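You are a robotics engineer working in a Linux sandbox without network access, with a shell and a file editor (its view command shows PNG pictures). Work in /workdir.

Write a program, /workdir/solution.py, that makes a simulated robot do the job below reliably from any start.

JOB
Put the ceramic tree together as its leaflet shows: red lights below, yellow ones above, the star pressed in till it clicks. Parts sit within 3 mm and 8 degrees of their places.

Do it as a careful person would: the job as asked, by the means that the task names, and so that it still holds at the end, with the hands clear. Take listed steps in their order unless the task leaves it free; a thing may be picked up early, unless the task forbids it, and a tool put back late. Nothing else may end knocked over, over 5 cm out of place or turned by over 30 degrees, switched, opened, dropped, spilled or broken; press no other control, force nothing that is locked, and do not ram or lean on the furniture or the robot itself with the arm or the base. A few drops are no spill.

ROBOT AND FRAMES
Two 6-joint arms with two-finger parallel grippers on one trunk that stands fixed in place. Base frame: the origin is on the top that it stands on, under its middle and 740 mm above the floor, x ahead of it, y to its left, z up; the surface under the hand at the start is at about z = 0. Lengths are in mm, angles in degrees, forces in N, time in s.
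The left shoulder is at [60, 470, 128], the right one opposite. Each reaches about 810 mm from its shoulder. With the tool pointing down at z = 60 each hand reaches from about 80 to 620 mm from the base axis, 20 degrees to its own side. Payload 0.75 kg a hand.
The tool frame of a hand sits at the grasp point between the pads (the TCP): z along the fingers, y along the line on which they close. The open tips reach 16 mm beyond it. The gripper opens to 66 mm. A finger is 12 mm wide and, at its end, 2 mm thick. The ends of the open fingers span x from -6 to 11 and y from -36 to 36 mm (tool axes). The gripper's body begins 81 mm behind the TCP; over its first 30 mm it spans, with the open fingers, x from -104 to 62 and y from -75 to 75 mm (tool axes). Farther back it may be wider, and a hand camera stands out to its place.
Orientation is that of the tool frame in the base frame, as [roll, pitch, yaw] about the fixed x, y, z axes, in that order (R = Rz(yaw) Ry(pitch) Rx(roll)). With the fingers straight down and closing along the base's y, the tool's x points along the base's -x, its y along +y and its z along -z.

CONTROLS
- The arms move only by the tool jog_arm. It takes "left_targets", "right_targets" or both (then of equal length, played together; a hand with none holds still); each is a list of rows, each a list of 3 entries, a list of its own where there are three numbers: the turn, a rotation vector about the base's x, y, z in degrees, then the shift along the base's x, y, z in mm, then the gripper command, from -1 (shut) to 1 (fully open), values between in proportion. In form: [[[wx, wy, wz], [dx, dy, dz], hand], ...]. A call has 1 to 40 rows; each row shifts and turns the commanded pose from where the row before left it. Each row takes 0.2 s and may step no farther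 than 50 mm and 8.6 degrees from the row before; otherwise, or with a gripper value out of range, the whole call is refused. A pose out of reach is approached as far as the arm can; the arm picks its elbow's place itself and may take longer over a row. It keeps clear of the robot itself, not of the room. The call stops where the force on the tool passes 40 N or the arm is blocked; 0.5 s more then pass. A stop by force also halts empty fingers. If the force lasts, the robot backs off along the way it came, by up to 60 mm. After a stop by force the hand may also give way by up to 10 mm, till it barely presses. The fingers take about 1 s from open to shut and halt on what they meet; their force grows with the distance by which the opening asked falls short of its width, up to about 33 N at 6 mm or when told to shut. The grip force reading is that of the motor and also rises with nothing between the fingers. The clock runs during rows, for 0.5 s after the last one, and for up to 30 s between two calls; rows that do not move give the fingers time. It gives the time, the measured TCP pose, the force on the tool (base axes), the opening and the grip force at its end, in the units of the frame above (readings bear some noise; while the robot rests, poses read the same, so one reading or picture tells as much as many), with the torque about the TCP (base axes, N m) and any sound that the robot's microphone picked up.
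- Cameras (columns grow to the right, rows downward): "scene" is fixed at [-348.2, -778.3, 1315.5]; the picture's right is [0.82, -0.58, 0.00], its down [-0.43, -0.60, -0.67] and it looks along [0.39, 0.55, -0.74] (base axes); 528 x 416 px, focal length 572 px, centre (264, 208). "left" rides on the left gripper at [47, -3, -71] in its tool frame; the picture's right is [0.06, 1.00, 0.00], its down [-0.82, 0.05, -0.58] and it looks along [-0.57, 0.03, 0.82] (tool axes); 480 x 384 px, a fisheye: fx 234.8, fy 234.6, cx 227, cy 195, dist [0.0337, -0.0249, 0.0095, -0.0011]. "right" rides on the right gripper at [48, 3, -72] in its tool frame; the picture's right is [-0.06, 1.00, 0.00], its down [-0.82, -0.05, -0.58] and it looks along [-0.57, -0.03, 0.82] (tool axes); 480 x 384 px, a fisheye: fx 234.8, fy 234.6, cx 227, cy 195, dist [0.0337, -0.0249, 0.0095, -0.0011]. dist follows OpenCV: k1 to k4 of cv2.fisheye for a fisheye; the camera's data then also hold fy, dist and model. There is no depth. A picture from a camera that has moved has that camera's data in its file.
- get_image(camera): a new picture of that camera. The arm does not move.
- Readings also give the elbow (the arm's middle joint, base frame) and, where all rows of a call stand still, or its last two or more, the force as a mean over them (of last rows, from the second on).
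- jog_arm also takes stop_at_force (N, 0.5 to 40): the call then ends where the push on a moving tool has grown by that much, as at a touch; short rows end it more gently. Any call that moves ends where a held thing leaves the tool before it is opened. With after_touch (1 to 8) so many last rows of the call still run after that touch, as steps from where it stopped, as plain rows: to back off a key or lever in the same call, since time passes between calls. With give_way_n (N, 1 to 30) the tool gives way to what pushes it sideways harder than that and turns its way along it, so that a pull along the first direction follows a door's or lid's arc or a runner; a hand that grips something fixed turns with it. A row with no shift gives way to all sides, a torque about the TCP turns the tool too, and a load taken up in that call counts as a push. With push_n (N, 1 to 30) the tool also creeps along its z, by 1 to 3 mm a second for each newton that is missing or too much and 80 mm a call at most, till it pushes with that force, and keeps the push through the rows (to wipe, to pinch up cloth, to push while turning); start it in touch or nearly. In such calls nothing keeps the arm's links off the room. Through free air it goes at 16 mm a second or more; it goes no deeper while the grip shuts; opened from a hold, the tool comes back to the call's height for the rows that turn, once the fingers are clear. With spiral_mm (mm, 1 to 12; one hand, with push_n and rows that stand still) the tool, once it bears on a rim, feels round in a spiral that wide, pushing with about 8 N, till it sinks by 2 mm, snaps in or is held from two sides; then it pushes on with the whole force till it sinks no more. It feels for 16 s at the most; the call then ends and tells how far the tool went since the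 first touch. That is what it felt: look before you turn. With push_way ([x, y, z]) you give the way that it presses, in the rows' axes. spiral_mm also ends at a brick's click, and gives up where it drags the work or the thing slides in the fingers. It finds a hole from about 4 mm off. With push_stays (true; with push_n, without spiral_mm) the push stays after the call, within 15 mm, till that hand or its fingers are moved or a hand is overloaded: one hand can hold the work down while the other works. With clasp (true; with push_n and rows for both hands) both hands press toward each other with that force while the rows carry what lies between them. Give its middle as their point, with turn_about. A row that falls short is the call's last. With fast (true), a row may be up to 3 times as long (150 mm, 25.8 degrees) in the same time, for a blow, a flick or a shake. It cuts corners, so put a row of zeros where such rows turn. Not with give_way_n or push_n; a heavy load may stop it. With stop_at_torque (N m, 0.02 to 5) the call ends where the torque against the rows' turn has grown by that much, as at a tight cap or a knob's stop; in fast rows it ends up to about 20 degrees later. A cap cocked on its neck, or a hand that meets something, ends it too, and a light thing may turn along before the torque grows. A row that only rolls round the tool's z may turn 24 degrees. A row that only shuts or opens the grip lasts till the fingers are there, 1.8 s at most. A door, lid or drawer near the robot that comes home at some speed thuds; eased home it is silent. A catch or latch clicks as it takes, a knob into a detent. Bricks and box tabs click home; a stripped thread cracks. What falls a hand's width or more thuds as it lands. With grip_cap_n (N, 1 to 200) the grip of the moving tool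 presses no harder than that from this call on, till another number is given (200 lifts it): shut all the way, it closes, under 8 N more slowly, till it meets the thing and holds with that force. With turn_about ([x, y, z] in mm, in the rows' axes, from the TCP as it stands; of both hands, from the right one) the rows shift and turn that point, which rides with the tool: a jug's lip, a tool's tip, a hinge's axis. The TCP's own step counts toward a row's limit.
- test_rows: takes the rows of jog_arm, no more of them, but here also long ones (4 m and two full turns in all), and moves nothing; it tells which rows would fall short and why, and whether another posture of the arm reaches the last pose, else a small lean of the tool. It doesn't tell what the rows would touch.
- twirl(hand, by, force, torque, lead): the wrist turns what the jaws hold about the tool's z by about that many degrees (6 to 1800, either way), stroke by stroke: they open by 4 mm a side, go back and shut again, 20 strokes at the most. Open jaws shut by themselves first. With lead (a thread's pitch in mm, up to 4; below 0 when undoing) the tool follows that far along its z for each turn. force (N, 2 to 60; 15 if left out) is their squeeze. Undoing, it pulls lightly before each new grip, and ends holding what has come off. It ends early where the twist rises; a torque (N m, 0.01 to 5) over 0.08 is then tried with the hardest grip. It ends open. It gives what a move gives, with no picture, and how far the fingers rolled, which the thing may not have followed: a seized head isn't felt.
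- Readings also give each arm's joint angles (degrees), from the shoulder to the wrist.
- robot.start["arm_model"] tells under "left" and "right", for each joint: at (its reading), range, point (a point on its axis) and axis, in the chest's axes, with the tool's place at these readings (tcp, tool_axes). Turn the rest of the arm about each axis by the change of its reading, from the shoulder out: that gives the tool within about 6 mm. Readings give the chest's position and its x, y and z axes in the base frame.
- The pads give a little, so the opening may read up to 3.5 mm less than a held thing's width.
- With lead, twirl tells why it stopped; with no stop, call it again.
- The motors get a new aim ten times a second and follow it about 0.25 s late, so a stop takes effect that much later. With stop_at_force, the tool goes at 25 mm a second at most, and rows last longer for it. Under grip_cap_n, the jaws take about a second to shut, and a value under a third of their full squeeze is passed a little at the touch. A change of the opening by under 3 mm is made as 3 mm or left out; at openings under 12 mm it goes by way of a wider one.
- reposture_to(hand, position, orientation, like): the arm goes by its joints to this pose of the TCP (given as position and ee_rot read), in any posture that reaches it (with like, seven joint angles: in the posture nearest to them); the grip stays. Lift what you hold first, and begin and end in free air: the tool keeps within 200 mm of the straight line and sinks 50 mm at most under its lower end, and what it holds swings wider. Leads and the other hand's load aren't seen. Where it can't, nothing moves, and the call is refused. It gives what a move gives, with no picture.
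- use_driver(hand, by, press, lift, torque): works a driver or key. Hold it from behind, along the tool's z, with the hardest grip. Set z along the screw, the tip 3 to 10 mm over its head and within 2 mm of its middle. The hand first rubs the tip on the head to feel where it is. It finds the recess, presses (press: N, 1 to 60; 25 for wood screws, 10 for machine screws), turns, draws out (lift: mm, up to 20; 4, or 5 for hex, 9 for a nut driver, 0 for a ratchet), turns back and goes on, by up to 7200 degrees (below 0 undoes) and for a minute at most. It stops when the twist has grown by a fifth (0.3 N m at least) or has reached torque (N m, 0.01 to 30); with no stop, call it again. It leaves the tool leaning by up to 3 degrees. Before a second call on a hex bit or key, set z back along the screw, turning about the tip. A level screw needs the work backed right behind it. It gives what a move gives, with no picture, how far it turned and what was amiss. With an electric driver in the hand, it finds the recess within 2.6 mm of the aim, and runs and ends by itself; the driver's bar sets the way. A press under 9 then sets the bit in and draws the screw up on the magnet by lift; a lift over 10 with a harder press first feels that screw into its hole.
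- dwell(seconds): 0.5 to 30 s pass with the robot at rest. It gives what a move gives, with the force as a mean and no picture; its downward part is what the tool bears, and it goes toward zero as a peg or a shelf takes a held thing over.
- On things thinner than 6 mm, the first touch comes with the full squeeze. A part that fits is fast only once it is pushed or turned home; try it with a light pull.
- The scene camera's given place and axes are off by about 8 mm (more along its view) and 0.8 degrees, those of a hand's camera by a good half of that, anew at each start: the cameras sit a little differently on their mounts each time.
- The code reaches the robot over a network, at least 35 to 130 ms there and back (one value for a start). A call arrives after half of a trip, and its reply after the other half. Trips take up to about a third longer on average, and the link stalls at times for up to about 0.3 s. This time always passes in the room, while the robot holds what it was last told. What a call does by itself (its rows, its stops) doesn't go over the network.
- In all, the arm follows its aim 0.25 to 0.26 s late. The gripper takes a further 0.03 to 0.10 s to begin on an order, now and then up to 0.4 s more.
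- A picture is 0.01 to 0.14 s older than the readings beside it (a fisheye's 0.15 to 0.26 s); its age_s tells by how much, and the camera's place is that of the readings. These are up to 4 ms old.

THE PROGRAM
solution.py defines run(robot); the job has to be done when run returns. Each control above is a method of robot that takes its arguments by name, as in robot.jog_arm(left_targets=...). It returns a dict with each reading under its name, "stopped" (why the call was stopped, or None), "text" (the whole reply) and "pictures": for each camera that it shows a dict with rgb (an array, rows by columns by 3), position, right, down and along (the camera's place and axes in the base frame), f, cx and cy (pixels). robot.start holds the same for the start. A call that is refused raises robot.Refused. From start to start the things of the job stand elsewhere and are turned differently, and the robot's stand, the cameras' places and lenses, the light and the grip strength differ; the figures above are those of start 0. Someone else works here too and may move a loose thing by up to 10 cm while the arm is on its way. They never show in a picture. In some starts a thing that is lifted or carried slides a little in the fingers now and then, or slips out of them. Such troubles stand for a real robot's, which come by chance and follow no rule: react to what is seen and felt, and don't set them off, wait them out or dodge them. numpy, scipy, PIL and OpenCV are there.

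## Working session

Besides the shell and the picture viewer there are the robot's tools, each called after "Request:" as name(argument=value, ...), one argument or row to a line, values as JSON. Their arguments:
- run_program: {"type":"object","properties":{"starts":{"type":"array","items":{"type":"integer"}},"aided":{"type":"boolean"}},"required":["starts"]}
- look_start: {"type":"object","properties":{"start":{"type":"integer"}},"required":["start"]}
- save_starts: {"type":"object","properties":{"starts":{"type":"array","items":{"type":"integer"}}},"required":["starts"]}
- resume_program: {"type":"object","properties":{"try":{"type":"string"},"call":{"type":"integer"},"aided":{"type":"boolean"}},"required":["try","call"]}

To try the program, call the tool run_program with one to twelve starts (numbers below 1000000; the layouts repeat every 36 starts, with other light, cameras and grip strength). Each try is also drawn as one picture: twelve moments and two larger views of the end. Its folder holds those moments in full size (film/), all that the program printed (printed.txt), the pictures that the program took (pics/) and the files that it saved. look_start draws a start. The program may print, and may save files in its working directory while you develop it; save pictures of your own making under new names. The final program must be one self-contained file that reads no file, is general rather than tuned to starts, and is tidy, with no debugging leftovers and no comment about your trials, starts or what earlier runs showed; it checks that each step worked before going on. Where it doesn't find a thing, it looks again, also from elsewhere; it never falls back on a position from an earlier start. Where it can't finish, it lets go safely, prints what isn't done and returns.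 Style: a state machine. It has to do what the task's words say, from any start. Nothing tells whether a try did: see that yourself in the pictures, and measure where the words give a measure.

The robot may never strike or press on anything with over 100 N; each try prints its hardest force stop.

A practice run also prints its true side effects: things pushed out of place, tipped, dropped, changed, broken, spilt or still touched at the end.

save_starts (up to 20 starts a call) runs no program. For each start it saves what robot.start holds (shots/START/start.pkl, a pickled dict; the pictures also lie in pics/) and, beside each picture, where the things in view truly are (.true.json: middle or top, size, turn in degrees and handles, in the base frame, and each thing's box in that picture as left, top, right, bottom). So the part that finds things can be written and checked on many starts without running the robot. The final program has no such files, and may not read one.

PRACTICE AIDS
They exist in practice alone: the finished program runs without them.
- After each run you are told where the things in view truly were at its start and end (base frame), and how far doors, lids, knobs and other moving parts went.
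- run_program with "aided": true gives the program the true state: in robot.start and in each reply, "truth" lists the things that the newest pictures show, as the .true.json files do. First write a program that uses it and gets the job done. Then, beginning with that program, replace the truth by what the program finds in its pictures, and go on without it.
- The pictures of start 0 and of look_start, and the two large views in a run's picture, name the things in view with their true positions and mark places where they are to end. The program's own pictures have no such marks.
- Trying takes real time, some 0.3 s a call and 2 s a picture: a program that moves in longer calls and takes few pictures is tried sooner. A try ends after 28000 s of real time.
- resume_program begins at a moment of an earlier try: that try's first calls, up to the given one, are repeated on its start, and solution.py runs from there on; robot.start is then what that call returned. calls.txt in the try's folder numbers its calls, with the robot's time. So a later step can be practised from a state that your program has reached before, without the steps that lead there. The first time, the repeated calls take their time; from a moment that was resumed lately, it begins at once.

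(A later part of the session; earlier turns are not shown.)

```bash
cd /workdir && cat src/a_geometry.py src/b_shapes.py src/c_vision.py
```

```text
"""Put the ceramic tree together: large tier, red lights, medium tier, yellow lights, small tier, star.

Lengths are in mm and angles in degrees. A pose is a 4 x 4 matrix in the base frame unless its
name says otherwise. A part's own frame has its origin under its middle and z along its axis.
"""
from typing import NamedTuple

import cv2
import numpy as np
from scipy.ndimage import gaussian_filter1d, median_filter
from scipy.spatial.transform import Rotation


# ---------------------------------------------------------------------------------- geometry

def turn(axis, degrees):
    """Pose, or array of poses, that turns about the axis 0, 1 or 2."""
    angle = np.radians(np.asarray(degrees, float))
    i, j = (axis + 1) % 3, (axis + 2) % 3
    result = np.zeros(angle.shape + (4, 4))
    result[..., axis, axis] = result[..., 3, 3] = 1
    result[..., i, i] = result[..., j, j] = np.cos(angle)
    result[..., j, i] = np.sin(angle)
    result[..., i, j] = -np.sin(angle)
    return result


def shift(x=0.0, y=0.0, z=0.0):
    result = np.eye(4)
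    result[:3, 3] = x, y, z
    return result


def nudge(step):
    """Pose, or array of poses, from a shift and a rotation vector."""
    step = np.asarray(step, float)
    result = np.zeros(step.shape[:-1] + (4, 4))
    result[..., :3, :3] = Rotation.from_rotvec(step[..., 3:], degrees=True).as_matrix()
    result[..., :3, 3], result[..., 3, 3] = step[..., :3], 1
    return result


def twist(pose):
    """Shift and rotation vector of a pose, or of an array of poses."""
    spin = Rotation.from_matrix(pose[..., :3, :3]).as_rotvec(degrees=True)
    return np.concatenate([pose[..., :3, 3], spin], -1)


inverse = np.linalg.inv


def carry(pose, points):
    """The points, given in the pose's frame, in the outer frame."""
    return np.asarray(points, float) @ np.swapaxes(pose[..., :3, :3], -1, -2) + (
        pose[:3, 3] if pose.ndim == 2 else pose[..., None, :3, 3])


def length(vectors):
    return np.linalg.norm(vectors, axis=-1)


def unit(vectors):
    return vectors / (length(vectors)[..., None] + 1e-12)


def heading(vector):
    return np.degrees(np.arctan2(vector[1], vector[0]))


def lean(pose):
    """Angle between the pose's z and the vertical."""
    return np.degrees(np.arccos(np.clip(pose[2, 2], -1, 1)))


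def wrap(angle, period=360.0):
    return (angle + period / 2) % period - period / 2


def ring(radius, z, count, first=0.0):
    angle = np.radians(first + np.arange(count) * 360 / count)
    return np.c_[radius * np.cos(angle), radius * np.sin(angle), np.full(count, float(z))]


def between(start, end, count):
    return np.linspace(np.asarray(start, float), np.asarray(end, float), count)


def upright(pose, z=None):
    """The pose stood plumb, with its heading kept."""
    x, y, height = pose[:3, 3]
    return shift(x, y, height if z is None else z) @ turn(2, heading(pose[:, 0]))


def hand_down(yaw, tilt=0.0):
    """Tool pointing down, its camera looking toward yaw; a tilt lowers the camera's side."""
    return turn(2, yaw) @ turn(1, 180 - np.asarray(tilt, float))


# -------------------------------------------------------------------------------- kinematics

SHOULDERS = {"left": np.array([60.0, 470.0, 128.3]), "right": np.array([60.0, -470.0, 128.3])}
ELBOW_OFFSET, UPPER_ARM, FOREARM, HAND = 60.0, 300.0, 300.0, 200.0
JOINT_MIN = np.array([-150, -60, 30, -125, 14, -168])
JOINT_MAX = np.array([150, 67, 168, 125, 120, 168])


def links(side, joints):
    """Poses of the elbow, the wrist and the tool for one or many sets of joint angles."""
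    q = np.moveaxis(np.asarray(joints, float), -1, 0)
    elbow = shift(*SHOULDERS[side]) @ turn(2, q[0]) @ turn(1, q[1]) @ shift(ELBOW_OFFSET, 0, UPPER_ARM)
    wrist = elbow @ turn(1, q[2]) @ shift(z=FOREARM)
    return elbow, wrist, wrist @ turn(2, q[3]) @ turn(1, q[4]) @ turn(2, q[5]) @ shift(z=HAND)


def forward(side, joints):
    return links(side, joints)[2]


def backward(side, tool):
    """Joint angles, elbow up, for one or many tool poses; the arm is stretched where they are too far."""
    x, y, z = np.moveaxis(tool[..., :3, 3] - HAND * tool[..., :3, 2] - SHOULDERS[side], -1, 0)
    upper, bend = np.hypot(ELBOW_OFFSET, UPPER_ARM), np.arctan2(ELBOW_OFFSET, UPPER_ARM)
    cosine = (x * x + y * y + z * z - upper ** 2 - FOREARM ** 2) / (2 * upper * FOREARM)
    fold = np.arccos(np.clip(cosine, -1, 1))
    rise = np.arctan2(np.hypot(x, y), z) - np.arctan2(FOREARM * np.sin(fold), upper + FOREARM * np.cos(fold))
    q1, q2, q3 = np.degrees([np.arctan2(y, x), rise - bend, fold + bend])
    rest = turn(1, -q2 - q3) @ turn(2, -q1) @ tool
    wrist = np.degrees([np.arctan2(rest[..., 1, 2], rest[..., 0, 2]),
                        np.arccos(np.clip(rest[..., 2, 2], -1, 1)),
                        np.arctan2(rest[..., 2, 1], -rest[..., 2, 0])])
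    return np.stack([q1, q2, q3, *wrist], -1)


def strain(joints):
    """A cost for coming near the joints' limits; it is infinite beyond them."""
    margin = np.minimum(joints - JOINT_MIN, JOINT_MAX - joints)
    return np.where(margin.min(-1) < 0, np.inf, np.square(np.maximum(1 - margin / 15, 0)).sum(-1))


class Calibration:
    """How far each arm's shoulder (five values), joints (six) and fingers (five) lie from their readings.

    It is learnt from sightings of landmarks: parts that stand plumb at a known height.
    """

    SPREAD = np.array([5, 2, 1, 0.2, 0.4, 0.7, 0.5, 0.5, 2.2, 2.0, 2.5, 0.35, 0.25, 0.4, 0.07, 0.07])
    SIGHTING_FLOOR = np.diag(np.square([0.15, 0.15, 0.25, 0.1, 0.1, 0.1]))

    def __init__(self):
        self.errors = {side: np.zeros(len(self.SPREAD)) for side in SHOULDERS}
        self.sightings = {side: [] for side in SHOULDERS}
        self.landmarks = []

    @staticmethod
    def end_errors(side, errors):
        shoulder = shift(*SHOULDERS[side]) @ nudge(np.r_[errors[:5], 0]) @ shift(*-SHOULDERS[side])
        return shoulder, nudge(np.r_[errors[11:], 0])

    def tool_at(self, side, joints, errors=None):
        errors = self.errors[side] if errors is None else errors
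        shoulder, fingers = self.end_errors(side, errors)
        return shoulder @ forward(side, joints + errors[5:11]) @ fingers

    def joints_for(self, side, tool):
        shoulder, fingers = self.end_errors(side, self.errors[side])
        return backward(side, inverse(shoulder) @ tool @ inverse(fingers)) - self.errors[side][5:11]

    def add_landmark(self, pose):
        self.landmarks.append(pose)
        return len(self.landmarks) - 1

    def add_sighting(self, side, joints, landmark, in_tool, information):
        weight = np.linalg.cholesky(inverse(inverse(information + 1e-4 * np.eye(6)) + self.SIGHTING_FLOOR)).T
        self.sightings[side].append((joints, landmark, inverse(in_tool), weight))

    def solve(self):
        count = len(self.SPREAD)
        seen = {side: [np.array(column) for column in zip(*rows)] for side, rows in self.sightings.items() if rows}

        def unpack(x):
            moves = np.zeros((len(self.landmarks), 6))
            moves[:, [0, 1, 5]] = x[2 * count:].reshape(-1, 3)
            return dict(zip(SHOULDERS, x[:2 * count].reshape(2, -1))), np.array(self.landmarks) @ nudge(moves)

        def misfit(x):
            errors, landmarks = unpack(x)
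            terms = [error / self.SPREAD for error in errors.values()] + [x[2 * count:] / 100]
            for side, (joints, index, tool_seen, weight) in seen.items():
                gap = twist(tool_seen @ inverse(self.tool_at(side, joints, errors[side])) @ landmarks[index])
                terms.append(weight @ gap[..., None])
            return np.concatenate([term.ravel() for term in terms])

        x = np.concatenate([*self.errors.values(), np.zeros(3 * len(self.landmarks))])
        for tolerance in (40, 8, 3):
            error = misfit(x)
            slopes = np.stack([misfit(x + 1e-3 * axis) - error for axis in np.eye(len(x))], 1) / 1e-3
            trust = np.r_[np.ones(len(x)), 1 / (1 + (error[len(x):] / tolerance) ** 2)]
            x = x - np.linalg.solve(slopes.T * trust @ slopes, slopes.T * trust @ error)
        self.errors, landmarks = unpack(x)
        self.landmarks = list(landmarks)


# ------------------------------------------------------------------------------------ shapes
# Every shape tells which of its edges a camera at `eye` (in the shape's frame) can see, as
# points with tangents, and how such an edge looks in a picture.

TENON_WIDTH, TENON_HEIGHT, STEM_LENGTH = 34.0, 15.0, 10.0
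STAR_SHOULDER = 50.5  # height at which fingers 20 mm apart meet the star from above
PADS, FINGERTIPS = np.array([(4.5, 0.0, 12.5), (4.2, 0.0, 16.3)])  # their middles, in the tool's frame


class Grip(NamedTuple):
    """How a part is held."""

    width: float
    spare: float  # how much wider the fingers open for it
    standing: float  # height of the fingertips when it stands
    step: float  # the turns about its axis that give the same hold
    lying: float = 0.0  # place of the pads along its axis when it lies


def lathe(*profile):
    return np.concatenate([ring(radius, z, 32) for radius, z in profile])


class Scalloped:
    """A round ceramic part with scalloped rims, a top to hold it by and maybe four sockets.

    A rim is given by its phase in scallops, its radii near a tip and in a valley, and its height.
    The top is given by its radius and by the heights at which it begins and ends.
    `toppled` is the lean that it has when it lies on its side.
    """

    PLACES = np.array([0.09, 0.21, 0.35, 0.5, 0.65, 0.79, 0.91])

    def __init__(self, name, count, rims, top, toppled, sockets=np.zeros((0, 3)), white=False):
        self.name, self.count, self.rims, self.sockets = name, count, rims, sockets
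        self.channel, self.look = ("white", "outward") if white else ("blue", "ridge")
        self.radius, self.platform, self.height = rims[0][1] + 3, top[1], top[2]
        self.square = top[0] > TENON_WIDTH / 2
        self.grip = Grip(TENON_WIDTH if self.square else 2 * top[0], 20, self.platform + 2.5, 90 if self.square else 15)
        self.middle = np.array([0, 0, 0.4 * self.height])
        self.area = np.multiply((0.7, 4), self.radius ** 2)
        self.lying = shift(z=-carry(turn(1, toppled), (self.radius - 5, 0, rims[0][3]))[2]) @ turn(1, toppled)
        self.core = np.array([(valley, z) for _, _, valley, z in rims] + [(top[0], top[1]), (top[0], top[2])])
        outline = np.r_[[(self.radius - 2, 0), (self.radius, rims[0][3])], self.core[1:] + [3, 0]]
        outline = np.concatenate([between(lower, upper, 3) for lower, upper in zip(outline, outline[1:])])
        self.pieces = [lathe(lower, upper) for lower, upper in zip(outline, outline[1:])]
        self.hull = np.concatenate(self.pieces[:3] + self.pieces[3::3])[::3]
        self.profile = np.array([1, 0.71, 0.24, 0] if white else [1, 0.61, 0.18, 0])
        loops = [self.rim_points(*rim) for rim in rims]
        self.points = np.concatenate(loops)
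        self.tangents = np.concatenate([-unit(np.gradient(loop.reshape(count, -1, 3), axis=1)).reshape(-1, 3)
                                        for loop in loops])

    def rim_points(self, phase, tip, valley, z):
        radius = np.tile(valley + (tip - valley) * np.r_[self.profile, self.profile[2::-1]], self.count)
        angle = 2 * np.pi * (np.arange(self.count)[:, None] + self.PLACES + phase).ravel() / self.count
        return np.c_[radius * np.cos(angle), radius * np.sin(angle), np.full(len(angle), float(z))]

    def edges(self, eye):
        sight = self.points[:, None] + unit(eye - self.points)[:, None] * np.arange(5, 80, 2.0)[:, None]
        solid = np.interp(sight[..., 2], self.core[:, 1], self.core[:, 0], left=0, right=0)
        hidden = length(sight[..., :2]) < solid + 2 * (sight[..., 2] > self.points[:, None, 2] + 10)
        for socket in self.sockets:
            hidden |= (length(sight[..., :2] - socket[:2]) < 8.5) & (sight[..., 2] < socket[2] + 1)
        seen = ~hidden.any(1) | hidden.any(1).all()
        return self.points[seen], self.tangents[seen]


class Peg:
    """A small part on a stem, made of convex pieces and known by its silhouette.

    `range_error` is how much farther from the camera its tip lies in the hand than its fit tells.
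    """

    def __init__(self, name, colour, area, pieces, look, middle, lying, spacing, grip, range_error):
        self.name, self.colour, self.area, self.grip = name, colour, area, grip
        self.pieces, self.look, self.spacing, self.range_error = pieces, look, spacing, range_error
        self.channel = "ruddy" if colour == "red" else "warm"
        self.hull = np.concatenate([piece[::1 + len(piece) // 40] for piece in pieces])
        self.middle = np.array([0.0, 0.0, middle])
        self.lying = lying
        self.height = max(piece[:, 2].max() for piece in pieces)
        self.radius = max(piece[:, 0].max() for piece in pieces)

    def edges(self, eye):
        ahead = unit(self.middle - eye)
        right = unit(np.cross(ahead, np.eye(3)[np.abs(ahead).argmin()]))
        axes = np.c_[right, np.cross(ahead, right)] * length(self.middle - eye)

        def flat(points):
            return ((points - eye) @ axes / ((points - eye) @ ahead)[:, None]).astype(np.float32)

        hulls = [piece[cv2.convexHull(flat(piece), returnPoints=False).ravel()] for piece in self.pieces]
        points, tangents = [], []
        for hull in hulls:
            loop = np.r_[hull, hull[:1]]
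            run = np.r_[0, np.cumsum(length(np.diff(flat(loop), axis=0)))]
            at = np.arange(0, run[-1], self.spacing)
            behind, here, beyond = (np.stack([np.interp((at + step) % run[-1], run, c) for c in loop.T], -1)
                                    for step in (-0.8, 0, 0.8))
            keep = length(flat(beyond) - flat(behind)) > 1.45
            for other in hulls:
                if other is not hull:
                    corners = flat(other)
                    keep &= np.array([cv2.pointPolygonTest(corners, p, True) < -0.8 for p in flat(here).tolist()])
            points.append(here[keep])
            tangents.append(unit(beyond - behind)[keep])
        return np.concatenate(points), np.concatenate(tangents)


class Fingers:
    """The dark fingers as their own hand's camera sees them, in the tool's frame."""

    channel, look, middle = "dark", "outward", np.zeros(3)
    LINES = np.array([[(-23.9, 6.29, -48.3), (-0.8, -0.05, 17.0)], [(0.8, 0.08, 15.9), (8.9, 0.25, 16.3)],
                      [(8.4, 2.04, 16.6), (18.4, 23.1, -32.7)], [(9.9, 6.86, -43.3), (6.9, 5.73, -28.6)],
                      [(20.1, 7.93, -54.0), (12.7, 6.97, -46.0)], [(8.8, 7.85, -55.9), (20.4, 7.79, -56.0)]])
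    COUNTS = (14, 4, 12, 4, 5, 6)

    def __init__(self, opening):
        self.lines = self.LINES + [0, opening / 2, 0]

    def edges(self, eye):
        points = np.concatenate([between(*line, n) for line, n in zip(self.lines, self.COUNTS)])
        tangents = np.repeat(unit(self.lines[:, 1] - self.lines[:, 0]), self.COUNTS, 0)
        return np.r_[points, points * [1, -1, 1]], np.r_[tangents, tangents * [-1, 1, -1]]


def star_points(radius, notch, thickness, height):
    """The five points of the star, each a convex piece."""
    kite = np.array([(0, 0), (notch, -36), (radius, 0), (notch, 36)])
    pieces = []
    for angle in range(0, 360, 72):
        direction = np.radians(kite[:, 1] + angle)
        face = np.c_[kite[:, 0] * np.sin(direction), np.zeros(4), height + kite[:, 0] * np.cos(direction)]
        pieces.append(np.r_[face + [0, thickness / 2, 0], face - [0, thickness / 2, 0]])
    return pieces


STEM = lathe((1.2, 0), (2.45, 1.5), (2.45, STEM_LENGTH + 0.5))
BULB = lathe((5.45, 10), (5.6, 17), (5.85, 22), (5.25, 26), (3.4, 32), (0.6, 38.2))

BASE = Scalloped("base", 16, [(0, 66.5, 63.9, 8.6)], (21, 36, 51), 135, white=True)
LARGE = Scalloped("large tier", 12, [(0, 90.5, 82.5, 8.85), (0.5, 70.1, 63.85, 21.4), (0, 48.5, 44.65, 38.5)],
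                  (21, 50, 65), 142, sockets=ring(79.5, 26.8, 4))
MEDIUM = Scalloped("medium tier", 12, [(0.5, 64.7, 58.95, 7.4), (0, 44.05, 40.3, 20.7), (0.5, 35.4, 33.2, 35.65)],
                   (21, 46, 61), 132, sockets=ring(53.7, 25.5, 4, 45))
SMALL = Scalloped("small tier", 8, [(0, 38.55, 35.5, 8.2), (0.5, 32.0, 29.35, 21.2), (0, 21.95, 20.65, 36.0)],
                  (10, 48, 60), 118, sockets=np.array([[0, 0, 59.4]]))
RED, YELLOW = (Peg(colour + " light", colour, (55, 400), [BULB, STEM], "outward", 21, shift(z=5.6) @ turn(1, 89), 1.3,
                   Grip(11, 11, 12.5, 15, 19), 1.0) for colour in ("red", "yellow"))
STAR = Peg("star", "yellow", (400, 1200), [lathe((6.55, 10), (6.55, 18.2)), STEM] + star_points(22.5, 10.2, 6.5, 34.3),
           "either", 32, shift(z=8.4) @ turn(1, 94) @ turn(2, 90), 1.8, Grip(42.8, 12, 30, 180, 41.2), 2.3)


# ------------------------------------------------------------------------------------ vision

WOOD = np.array([1.0, 0.79, 0.58])


def sample(image, pixels):
    flat = np.asarray(pixels, np.float32).reshape(-1, np.shape(pixels)[-2], 2)
    values = cv2.remap(image, flat[..., 0], flat[..., 1], cv2.INTER_LINEAR, borderMode=cv2.BORDER_REPLICATE)
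    return values.reshape(np.shape(pixels)[:-1] + image.shape[2:])


def blur(image, sigma):
    return cv2.GaussianBlur(image.astype(np.float32), (0, 0), sigma)


def disc(radius):
    return cv2.getStructuringElement(cv2.MORPH_ELLIPSE, (2 * radius + 1,) * 2)


def grow(mask, pixels):
    return (cv2.dilate if pixels > 0 else cv2.erode)(mask.astype(np.uint8), disc(abs(pixels))) > 0


class Lens:
    """A hand camera's fisheye."""

    def __init__(self, picture):
        self.size = picture["rgb"].shape[:2]
        self.focal = np.array([picture["f"], picture["fy"]])
        self.centre = np.array([picture["cx"], picture["cy"]]) - 0.5
        self.terms = np.r_[picture["dist"][::-1], 1]
        self.pixels = np.stack(np.mgrid[:self.size[0], :self.size[1]][::-1], -1)
        self.dark_corners = length(self.pixels - self.centre) > 1.08 * picture["f"]

    def project(self, points):
        off_axis = length(points[..., :2]) + 1e-9
        angle = np.minimum(np.arctan2(off_axis, points[..., 2]), 1.5)
        scale = angle * np.polyval(self.terms, angle * angle) / off_axis
        return self.centre + self.focal * points[..., :2] * scale[..., None]

    def ray(self, pixels):
        flat = (np.asarray(pixels, float) - self.centre) / self.focal
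        angle = reach = length(flat) + 1e-9
        for _ in range(6):
            angle = reach / np.polyval(self.terms, angle * angle)
        return np.concatenate([flat * (np.sin(angle) / reach)[..., None], np.cos(angle)[..., None]], -1)

    def silhouette(self, shape, pose):
        """Mask of a shape whose pose is given in the camera's frame."""
        mask = np.zeros(self.size, np.uint8)
        for piece in shape.pieces:
            corners = np.round(self.project(carry(pose, piece)) * 8).astype(np.int32)
            cv2.fillConvexPoly(mask, cv2.convexHull(corners), 1, shift=3)
        return mask > 0

    def behind_fingers(self, mount, opening):
        """Mask of what the hand itself hides."""
        mask = self.dark_corners.astype(np.uint8)
        height, width = self.size
        mask[height - 45:] = 1
        lines = Fingers(opening).lines
        outline = np.concatenate([between(*line, 5) for line in lines[:3]])
        for mirror, border in ((1, width), (-1, 0)):
            edge = self.project(carry(inverse(mount), outline * [1, mirror, 1]))
            closing = [(border, edge[-1, 1] - 4), (border, height), (edge[0, 0], height)]
            cv2.fillPoly(mask, [np.round(np.r_[edge, closing]).astype(np.int32)], 1)
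        return grow(mask, 2)

    def shows(self, pixels, mask):
        inside = ((pixels > 4) & (pixels < np.array(self.size[::-1]) - 5)).all(-1)
        return inside & (sample(mask.astype(np.float32), pixels) < 0.1)


class View:
    """A hand camera's picture, with the arm's state at that moment."""

    def __init__(self, arm, raw):
        self.arm, self.lens, self.joints, self.opening, self.raw = arm, arm.lens, arm.joints, arm.opening, raw
        self.develop()

    def develop(self):
        """Balance the colours, and mask the hand and its load."""
        arm = self.arm
        self.rgb = (self.raw * arm.white_balance).astype(np.float32)
        red, green, blue = np.moveaxis(self.rgb, -1, 0)
        self.channels = {"dark": -red, "blue": blue.copy(), "white": 1.7 * blue - red,
                         "warm": red - 1.7 * blue, "ruddy": red - 1.27 * green}
        self.hand_mask = self.lens.behind_fingers(arm.mount, self.opening)
        self.mask = self.hand_mask | arm.behind_load()

    @property
    def tool(self):
        return self.arm.tool_at(self.joints)

    @property
    def camera(self):
        return self.tool @ self.arm.mount

    def project(self, points):
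        return self.lens.project(carry(inverse(self.camera), points))

    def on_level(self, pixels, z):
        """Where the pixels' rays meet the level z."""
        camera = self.camera
        rays = self.lens.ray(pixels) @ camera[:3, :3].T
        return camera[:3, 3] + rays * ((z - camera[2, 3]) / np.minimum(rays[..., 2], -0.05))[..., None]

    def shows(self, pixels):
        return self.lens.shows(pixels, self.mask)

    def silhouette(self, shape, pose):
        return self.lens.silhouette(shape, inverse(self.camera) @ pose)

    def colour(self, name):
        """Mask of the pixels that have this colour."""
        red, green, blue = np.moveaxis(blur(self.rgb, 0.8) + 4, -1, 0)
        return ~self.mask & {
            "green": lambda: (green > 1.15 * red) & (green > 1.18 * blue),
            "white": lambda: (blue > 0.71 * red) & (green < 1.12 * red) & (red > 85),
            "wood": lambda: (blue < 0.71 * red) & (blue > 0.36 * red) & (green < red) & (green > 0.55 * red),
            "table": lambda: (blue < 0.68 * red) & (blue > 0.46 * red) & (green < 0.9 * red) & (green > 0.735 * red),
            "timber": lambda: (blue < 0.6 * red) & (blue > 0.3 * red) & (green < 0.735 * red),
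            "red": lambda: (green < 0.52 * red) & (red > 55),
            "yellow": lambda: (blue < 0.5 * green) & (blue < 0.36 * red) & (green > 0.52 * red) & (red > 55),
        }[name]()


def find_edges(view, shape, pixels, normals, reach):
    """How far along their normals the shape's edges lie from the pixels, and which were found."""
    steps = np.arange(-reach - 5, reach + 5.01, 0.5)
    along = normals[:, ::-1] * [1, -1]
    image = view.channels[shape.channel]
    profiles = np.mean([sample(image, (pixels + along * aside)[:, None] + normals[:, None] * steps[:, None])
                        for aside in (-0.8, 0, 0.8)], 0)
    if shape.look == "ridge":
        response = -9 * gaussian_filter1d(profiles, 3, axis=1, order=2)
    else:
        response = -2 * gaussian_filter1d(profiles, 1.6, axis=1, order=1)
        if shape.look == "either":
            response = np.abs(response)
    if shape.channel == "dark":
        response = response * 75 / (25 - np.roll(profiles, 5, axis=1))
    before, here, after = response[:, :-2], response[:, 1:-1], response[:, 2:]
    steps = steps[1:-1]
    peaks = (here >= before) & (here > after) & (here > 6) & (np.abs(steps) <= reach)
    merit = np.where(peaks, here * np.exp(-(steps / reach / 1.3) ** 2), 0)
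    best = np.arange(len(pixels)), merit.argmax(1)
    bend = np.minimum(before[best] - 2 * here[best] + after[best], -1e-6)
    return steps[best[1]] + 0.25 * (before[best] - after[best]) / bend, peaks[best]


class Fit:
    """A shape fitted to the edges in one view or in several; the last one is the main view.

    `slack` says how far the guess may be off, along and about three axes through the shape's middle:
    the base's, turned by `axes`. `mask` is what counts as hidden, if not the hand and its load.
    `quality` is the share of the edges in sight that were found where the fitted pose has them.
    """

    def __init__(self, views, shape, guess, slack, reaches=(8, 5, 3, 2), mask=None, axes=np.eye(4)):
        views = views if isinstance(views, list) else [views]
        self.view, self.shape, self.mask = views[-1], shape, mask
        self.information = np.zeros((6, 6))
        cameras = [inverse(view.camera) for view in views]
        start = shift(*carry(guess, shape.middle)) @ axes
        back = inverse(start) @ guess
        step, weights = np.zeros(6), np.diag(1 / np.square(slack, dtype=float))
        probes = 0.01 * np.eye(7, 6, -1)

        def errors(steps):
            return np.concatenate([
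                ((view.lens.project(carry(camera @ start @ nudge(steps) @ back, points)) - targets) * normals).sum(-1)
                for view, camera, (points, normals, targets) in zip(views, cameras, found)], -1)

        for reach in reaches:
            found = [self.measure(view, camera @ start @ nudge(step) @ back, reach) for view, camera in zip(views, cameras)]
            count = len(found[-1][0])
            if count < 10:
                break
            for _ in range(3):
                error, *probed = errors(step + probes)
                slopes = (probed - error) / 0.01
                trust = 1 / (1 + (error / (0.25 * reach)) ** 2) / (0.3 ** 2 * max(1, count / 20))
                self.information = slopes * trust @ slopes.T
                step = step - np.linalg.solve(self.information + weights, slopes * trust @ error + weights @ step)
        self.quality = (np.abs(errors(step)[-count:]) < 1.0).sum() / self.in_sight if count >= 10 else 0.0
        self.pose = start @ nudge(step) @ back
        self.in_camera = cameras[-1] @ self.pose
        own_axes = np.kron(np.eye(2), (nudge(step) @ back)[:3, :3])
        self.information = own_axes.T @ self.information @ own_axes

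    def measure(self, view, pose, reach):
        """The shape's edge points that were found in the view, with their normals and their pixels."""
        points, tangents = self.shape.edges(inverse(pose)[:3, 3])
        pixels = view.lens.project(carry(pose, points))
        along = unit(view.lens.project(carry(pose, points + 0.1 * tangents)) - pixels)
        normals = along[:, ::-1] * [1, -1]
        shown = view.lens.shows(pixels, view.mask if self.mask is None else self.mask)
        offsets, found = find_edges(view, self.shape, pixels, normals, reach)
        found &= shown
        self.in_sight, self.share_seen = shown.sum(), shown.mean()
        return points[found], normals[found], (pixels + normals * offsets[:, None])[found]
```

```bash
cd /workdir && cat src/d_finding.py
```

```text
# ----------------------------------------------------------------------------- finding parts

END_ON = np.cos(np.radians(19))  # a line of sight that is steeper than this runs along a peg
CELL = 3.0
CELLS = np.stack(np.meshgrid(np.arange(-90, 720, CELL), np.arange(-510, 780, CELL), indexing="ij"), -1)


def from_above(view, z, *masks):
    """Which cells of the level z the view shows, and the masks laid out on these cells."""
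    pixels = view.project(np.dstack([CELLS, np.full(CELLS.shape[:2], z)]))
    seen = view.shows(pixels)
    return [seen] + [seen & (sample(mask.astype(np.float32), pixels) > 0.5) for mask in masks]


def share_within(cells, inner, outer):
    """For every cell, the share of set cells in a ring around it."""
    reach = int(outer / CELL)
    distance = CELL * np.hypot(*np.mgrid[-reach:reach + 1, -reach:reach + 1])
    kernel = ((distance >= inner) & (distance <= outer)).astype(np.float32)
    return cv2.filter2D(cells.astype(np.float32), -1, kernel / kernel.sum(), borderType=cv2.BORDER_CONSTANT)


def fit_any_scallop(view, shape, place, slack):
    """The best fit near this place, whichever way the scallops point; the slack is given in its axes."""
    fits = [Fit(view, shape, place @ turn(2, yaw), slack, (9, 6, 4, 2, 2), axes=shift(*-place[:3, 3]) @ place)
            for yaw in np.arange(4) * 90 / shape.count]
    return max(fits, key=lambda fit: fit.quality)


def find_scalloped(view, shape, z=0.0):
    """Fit of the base or of a tier that stands at the height z somewhere in the view, or None."""
    colour = view.colour("white") if shape is BASE else grow(grow(view.colour("green"), 5), -4)
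    seen, coloured = from_above(view, z + 12, colour)
    disc, halo = (0, 0.9 * shape.radius), (1.1 * shape.radius, 1.1 * shape.radius + 15)
    inside, outside = (share_within(coloured, *zone) / (share_within(seen, *zone) + 1e-3) for zone in (disc, halo))
    score = (inside - outside) * (share_within(seen, *disc) > 0.55)
    for _ in range(3):
        if score.max() < 0.45:
            break
        peak = CELLS[np.unravel_index(score.argmax(), score.shape)]
        around = length(CELLS - peak) < shape.radius
        x, y = CELLS[around & (score > score.max() - 0.03)].mean(0)
        fit = fit_any_scallop(view, shape, shift(x, y, z), (8, 8, 12, 2, 2, 6))
        if fit.quality > (0.9 if shape is BASE else 0.78):
            return fit
        score[around] = 0
    return None


def stray_rims(view, parts):
    """Mask of the white rims on green that belong to none of these parts."""
    blue = view.channels["blue"]
    ridges = view.colour("white") & (blur(blue, 1) > blur(blue, 3) + 9)
    rims = (ridges & grow(grow(view.colour("green"), -1), 7)).astype(np.uint8)
    for part in parts:
        pose = Fit(view, part.shape, part.pose, (4, 4, 2, 0.5, 0.5, 4), (12, 8, 5, 3)).pose
        loops = view.project(carry(pose, part.shape.points)).reshape(len(part.shape.rims), -1, 2)
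        cv2.polylines(rims, list(loops.round().astype(np.int32)), True, 0, 6)
    return rims


def find_leaning(view, shape, others):
    """Fit of a tier that may lean or lie on the tree, or None: random poses are drawn toward the stray rims."""
    rims, dice = stray_rims(view, others), np.random.default_rng(0)
    pixels = view.lens.pixels[grow(rims, 12) & view.colour("green")]
    if len(pixels) == 0:
        return None
    bearings, leans, yaws, lifts = dice.uniform((0, 0, 0, -100), (360, 55, 360, 150), (30000, 4)).T
    heights = shape.middle[2] + shape.radius * np.sin(np.radians(leans)) + np.maximum(lifts, 0)
    trials = (turn(2, bearings) @ turn(1, leans) @ turn(2, yaws))[:, None]
    trials[:, 0, :3, 3] = view.on_level(dice.choice(pixels, len(trials)), heights)
    for width, kept in ((4, 1000), (4, 600), (3, 400), (2.5, 300), (2, 200), (1.5, 100), (1.2, 40)):
        bands = blur(rims, width) - blur(rims, 2.5 * width)
        scores = sample(bands, view.project(carry(trials, shape.points[::4] - shape.middle))).mean(-1)
        scores[length(trials[..., :3, 3] - view.camera[:3, 3]) > 400] = -1
        poses = trials[np.arange(len(trials)), scores.argmax(1)][np.argsort(-scores.max(1))[:kept]]
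        steps = dice.normal(0, width * np.array([0.6, 0.6, 1.3, 1, 1, 1.7]), (29, 6))
        trials = poses[:, None] @ nudge(np.r_[[np.zeros(6)], steps])
    fits = [Fit(view, shape, pose @ shift(*-shape.middle), (8, 8, 12, 8, 8, 8), (6, 4, 3, 2, 2)) for pose in poses]
    fits = [fit for fit in fits if fit.quality > 0.78 and fit.share_seen > 0.5 and lean(fit.pose) < 55]
    return refit([view], shape, max(fits, key=lambda fit: fit.quality).pose) if fits else None


def hole_contrast(view, place):
    """How clearly the view shows a socket's dark hole in the plane of this pose and near it."""
    pitch, margin = 0.25, 16
    steps = pitch * np.arange(-margin - 8, margin + 9)
    plane = np.dstack([*np.meshgrid(steps, steps, indexing="ij"), np.zeros((len(steps),) * 2)])
    pixels = view.project(carry(place, plane))
    seen = view.shows(pixels).astype(np.float32)
    shade = np.log(sample(view.rgb, pixels)[..., 1] + 30)
    distance = pitch * np.hypot(*np.mgrid[-margin:margin + 1, -margin:margin + 1])
    means, shares = [], []
    for inner, outer in ((0, 2.4), (2.8, 4.0)):
        kernel = np.clip((outer - distance) / pitch, 0, 1) * (distance >= inner)
        share, total = (cv2.matchTemplate(image, (kernel / kernel.sum()).astype(np.float32), cv2.TM_CCORR)
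                        for image in (seen, shade * seen))
        means.append(total / (share + 1e-6))
        shares.append(share)
    return ((means[1] - means[0]) * (np.minimum(*shares) > 0.8)).max()


def tenon_alignment(view, pose):
    """How well the edges round the top of the base's square tenon run along the axes of this pose; 1 at best."""
    steps = np.arange(-26, 26.1, 0.5)
    plane = np.dstack(np.broadcast_arrays(steps[:, None], steps, BASE.height))
    pixels = view.project(carry(pose, plane))
    along_x, along_y = np.gradient(blur(sample(view.rgb, pixels)[..., 2], 2))
    near_edges = (np.abs(length(plane[..., :2]) - 19) < 4) & grow(view.shows(pixels), -5)
    weights = np.hypot(along_x, along_y) * near_edges
    return (weights * np.cos(4 * np.arctan2(along_y, along_x))).sum() / (weights.sum() + 200)


def squared_up(fit):
    """The fitted pose, turned by whole scallops till its x lies across a face of the tenon; None if unclear."""
    view, shape = fit.view, fit.shape
    if shape is SMALL or not convincing(fit):
        return fit.pose if convincing(fit) else None
    poses = [fit.pose @ turn(2, yaw) for yaw in np.arange(0, 89, 360 / shape.count)]
    if shape is BASE:
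        scores = [tenon_alignment(view, pose) for pose in poses]
    else:
        scores = [np.mean([hole_contrast(view, pose @ shift(*socket)) for socket in shape.sockets]) for pose in poses]
    second, best = np.sort(scores)[-2:]
    return poses[np.argmax(scores)] if best > 1.4 * second + 0.05 else None


def centroid(mask):
    moments = cv2.moments(mask.astype(np.uint8), True)
    return np.array([moments["m10"], moments["m01"]]) / max(moments["m00"], 1)


def blobs_on_wood(view, shape, coloured):
    """Masks of the coloured blobs on wood that have about this shape's size, each with its place."""
    count, labels, stats, middles = cv2.connectedComponentsWithStats(coloured.astype(np.uint8))
    wood = view.colour("wood")
    for label in range(1, count):
        place = view.on_level(middles[label], 7 if shape is STAR else 17)
        distance = length(place - view.camera[:3, 3])
        area = stats[label, cv2.CC_STAT_AREA] * (distance / view.lens.focal[0]) ** 2
        if distance < 560 and shape.area[0] < area < shape.area[1]:
            blob = labels == label
            surround = grow(blob, 5) & ~grow(blob, 2)
            if wood[surround].mean() > (0.55 if isinstance(shape, Peg) else 0.3):
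                yield blob, place


def peg_blobs(view, shape):
    return blobs_on_wood(view, shape, view.colour(shape.colour))


def resting_guesses(view, shape, blob, place, hidden=False):
    """The shape's resting poses, standing or lying, with the best match to the blob first."""
    rests = [turn(2, yaw) @ shape.lying for yaw in range(0, 360, 12)] + [np.eye(4)] * (shape is not STAR)
    guesses = []
    for rest in rests:
        middle = carry(rest, shape.middle)
        pose = shift(*(place - middle)[:2]) @ rest
        for _ in range(2):
            outline = view.silhouette(shape, pose) & ~(view.mask | hidden)
            seen, drawn = view.on_level(np.array([[centroid(blob), centroid(outline)]]), middle[2])[0]
            pose = shift(*seen - drawn) @ pose
        guesses.append(((outline & blob).sum() / (outline | blob).sum(), pose))
    return [pose for _, pose in sorted(guesses, key=lambda guess: -guess[0])]


def fit_peg(view, shape, blob, place):
    """The best fit of a resting peg to this blob."""
    fits = [Fit(view, shape, pose, (3, 3, 0.5, 0.5, 0.5, 8), (7, 5, 3, 2))
            for pose in resting_guesses(view, shape, blob, place)[:8]]
    return max(fits, key=lambda fit: fit.quality)


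def find_toppled(view, shape, others):
    """Fit of a tier that lies on its side, or None. Unless the view shows its rims, it is a mere guess."""
    hidden = grow(np.any([view.silhouette(other.shape, other.pose) for other in others], 0), 3)
    green = grow(grow(view.colour("green"), 5), -3) & ~hidden
    for blob, place in blobs_on_wood(view, shape, grow(grow(green, -4), 4)):
        guesses = resting_guesses(view, shape, blob, place, hidden)[:3]
        fit = max((fit_any_scallop(view, shape, guess, (5, 5, 5, 10, 3, 8)) for guess in guesses),
                  key=lambda fit: fit.quality)
        if convincing(fit) and unit(carry(inverse(fit.pose), view.camera[:3, 3]))[2] > 0.2:
            return fit
        outline = view.silhouette(shape, guesses[0]) & ~(view.mask | hidden)
        if (outline & blob).sum() > 0.65 * (outline | blob).sum():
            fit.pose, fit.quality = guesses[0], 0.0
            return fit
    return None


def convincing(fit):
    return fit.quality > (0.65 if fit.shape is STAR else 0.72)


def refit(views, shape, pose):
    """Fit of a part that is still within a few millimetres of this pose, or None."""
    if isinstance(shape, Scalloped) and lean(pose) > 4:
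        fit = Fit(views[-1], shape, pose, (4, 4, 4, 3, 3, 4))
    elif isinstance(shape, Scalloped):
        fit = Fit(views[-1], shape, upright(pose), (4, 4, 2, 0.5, 0.5, 4))
    else:
        if len(views) > 1:
            raised = Fit(views, shape, pose, (3, 3, 5, 0.5, 0.5, 6), (9, 6, 4, 2)).pose
            pose = raised if raised[2, 3] - pose[2, 3] > 3 else pose
        fit = Fit(views[-1], shape, pose, (2, 2, 0.3, 0.5, 0.5, 6))
    return fit if convincing(fit) else None


def find_again(view, shape, pose):
    """Fit of a part that has been moved from this pose, turned as little from it as its shape allows; or None."""
    if isinstance(shape, Peg):
        fits = [fit_peg(view, shape, blob, place) for blob, place in peg_blobs(view, shape)
                if length(place - carry(pose, shape.middle)) < 25]
        return max(filter(convincing, fits), key=lambda fit: fit.quality, default=None)
    fit = find_scalloped(view, shape, pose[2, 3])
    return fit and refit([view], shape, upright(turned_like(fit, pose), pose[2, 3]))


def turned_like(fit, pose):
    """The fitted pose, turned by whole scallops to head most nearly as this pose does."""
    gap = heading(pose[:, 0]) - heading(fit.pose[:, 0])
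    return fit.pose @ turn(2, gap - wrap(gap, 360 / fit.shape.count))


def fit_new_load(view, shape, in_hand):
    """The pose in the tool's frame of a part that has just been lifted, which is about this one.

    One picture hardly tells how far off the part is. So it is taken to have kept its height and its lean.
    """
    before = view.tool @ in_hand
    fit = Fit(view, shape, before, (1.5, 0.7, 0.45, 1.5, 0.5, 2.5), mask=view.hand_mask,
              axes=turn(2, heading(view.tool[:, 1]) - 90))
    if convincing(fit) and length(carry(fit.pose - before, shape.middle)) < 2.5:
        return inverse(view.tool) @ fit.pose
    return fit_load(view, shape, in_hand, play=4)


def fit_load(view, shape, in_hand, play=1):
    """The held part's pose in the tool's frame: this one, unless it has clearly slid along its axis or swung.

    Every part can swing about the line between the pads; the star, held by two points, can also cant.
    A light that is seen end on tells nothing. The answer is None where no pose agrees with the view.
    """
    if shape in (RED, YELLOW) and unit(carry(inverse(in_hand), view.arm.mount[:3, 3]))[2] > END_ON:
        return in_hand
    tool, mask = view.tool, view.hand_mask
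    grip = tool @ shift(*PADS) @ turn(1, heading(in_hand[[2, 0], 2]))
    held = inverse(grip) @ tool @ in_hand
    cants = turn(0, (6, -6, 12, -12, 18, -18) if shape is STAR else ())
    trials = (((0, 4, -4, -8), [np.eye(4)], (0.1, 0.3, 3, 1, 0.2, 1.5), 0.06),
              ((0, -5), [*turn(1, (0, 8, -8, 16, -16)), *cants], (0.7, 0.7, 3, 2, 3, 2.5), 0.15 if shape is STAR else 0.22),
              ((0, -6), turn(1, np.r_[24:70:9, -24:-70:-9]), (2, 0.7, 3, 1.5, 5, 2.5), 0.35))
    chosen, quality = in_hand, Fit(view, shape, tool @ in_hand, np.full(6, 0.02), (2,), mask).quality
    for slides, swings, slack, gain in trials:
        if quality + gain < 1:
            best = max((Fit(view, shape, grip @ swing @ held @ shift(z=slide), np.multiply(slack, (play, play, 1, 1, 1, 1)),
                            (6, 4, 3, 2), mask, shift(*-grip[:3, 3]) @ grip)
                        for slide in slides for swing in swings), key=lambda fit: fit.quality)
            if best.quality > max(quality + gain, 0.5 + 0.55 * gain):
                chosen, quality = inverse(tool) @ best.pose, best.quality
    return chosen if quality > 0.22 else None


def socket_shift(view, shape, pose, socket):
    """How far this socket lies from its place, as it does where a push on its rim tips the tier; or None."""
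    hinge = pose @ turn(2, heading(socket)) @ shift(TENON_WIDTH / 2 + 8)
    fits = [Fit(view, shape, hinge @ turn(1, angle) @ inverse(hinge) @ pose, (1, 1, 1, 3, 3, 1), (6, 4, 2, 2))
            for angle in (0, 3, 6, 10)]
    fit = max(fits, key=lambda fit: fit.quality)
    return carry(fit.pose - pose, socket) if fit.quality > 0.5 else None


def colour_share(view, shape, pose):
    """The share of a peg's top that has the peg's colour in the view; 0 where the hand hides it."""
    outline = grow(view.silhouette(shape, pose), -1)
    return (outline & view.colour(shape.colour)).sum() / max((outline & ~view.mask).sum(), 0.5 * outline.sum(), 1)


def calibrate(calibration, views):
    """Calibrate the arms on the base and the tiers that these views show; return the poses of those."""
    landmarks, used = [], set()
    for view in views * 2:
        for shape in (BASE, LARGE, MEDIUM, SMALL):
            fit = None if (view, shape) in used else find_scalloped(view, shape)
            if fit is None:
                continue
            used.add((view, shape))
            middle = shift(*shape.middle)
            known = [index for other, index in landmarks if other is shape
                     and length((calibration.landmarks[index] - fit.pose)[:2, 3]) < 45]
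            index = known[-1] if known else calibration.add_landmark(upright(fit.pose, 0) @ middle)
            landmarks.append((shape, index))
            fit = Fit(view, shape, turned_like(fit, calibration.landmarks[index]), (9, 9, 9, 5, 5, 5), (3, 2))
            calibration.add_sighting(view.arm.side, view.joints, index, view.arm.mount @ fit.in_camera @ middle,
                                     fit.information)
            calibration.solve()
    return {shape: upright(calibration.landmarks[index], 0) for shape, index in sorted(landmarks, key=landmarks.count)}
```

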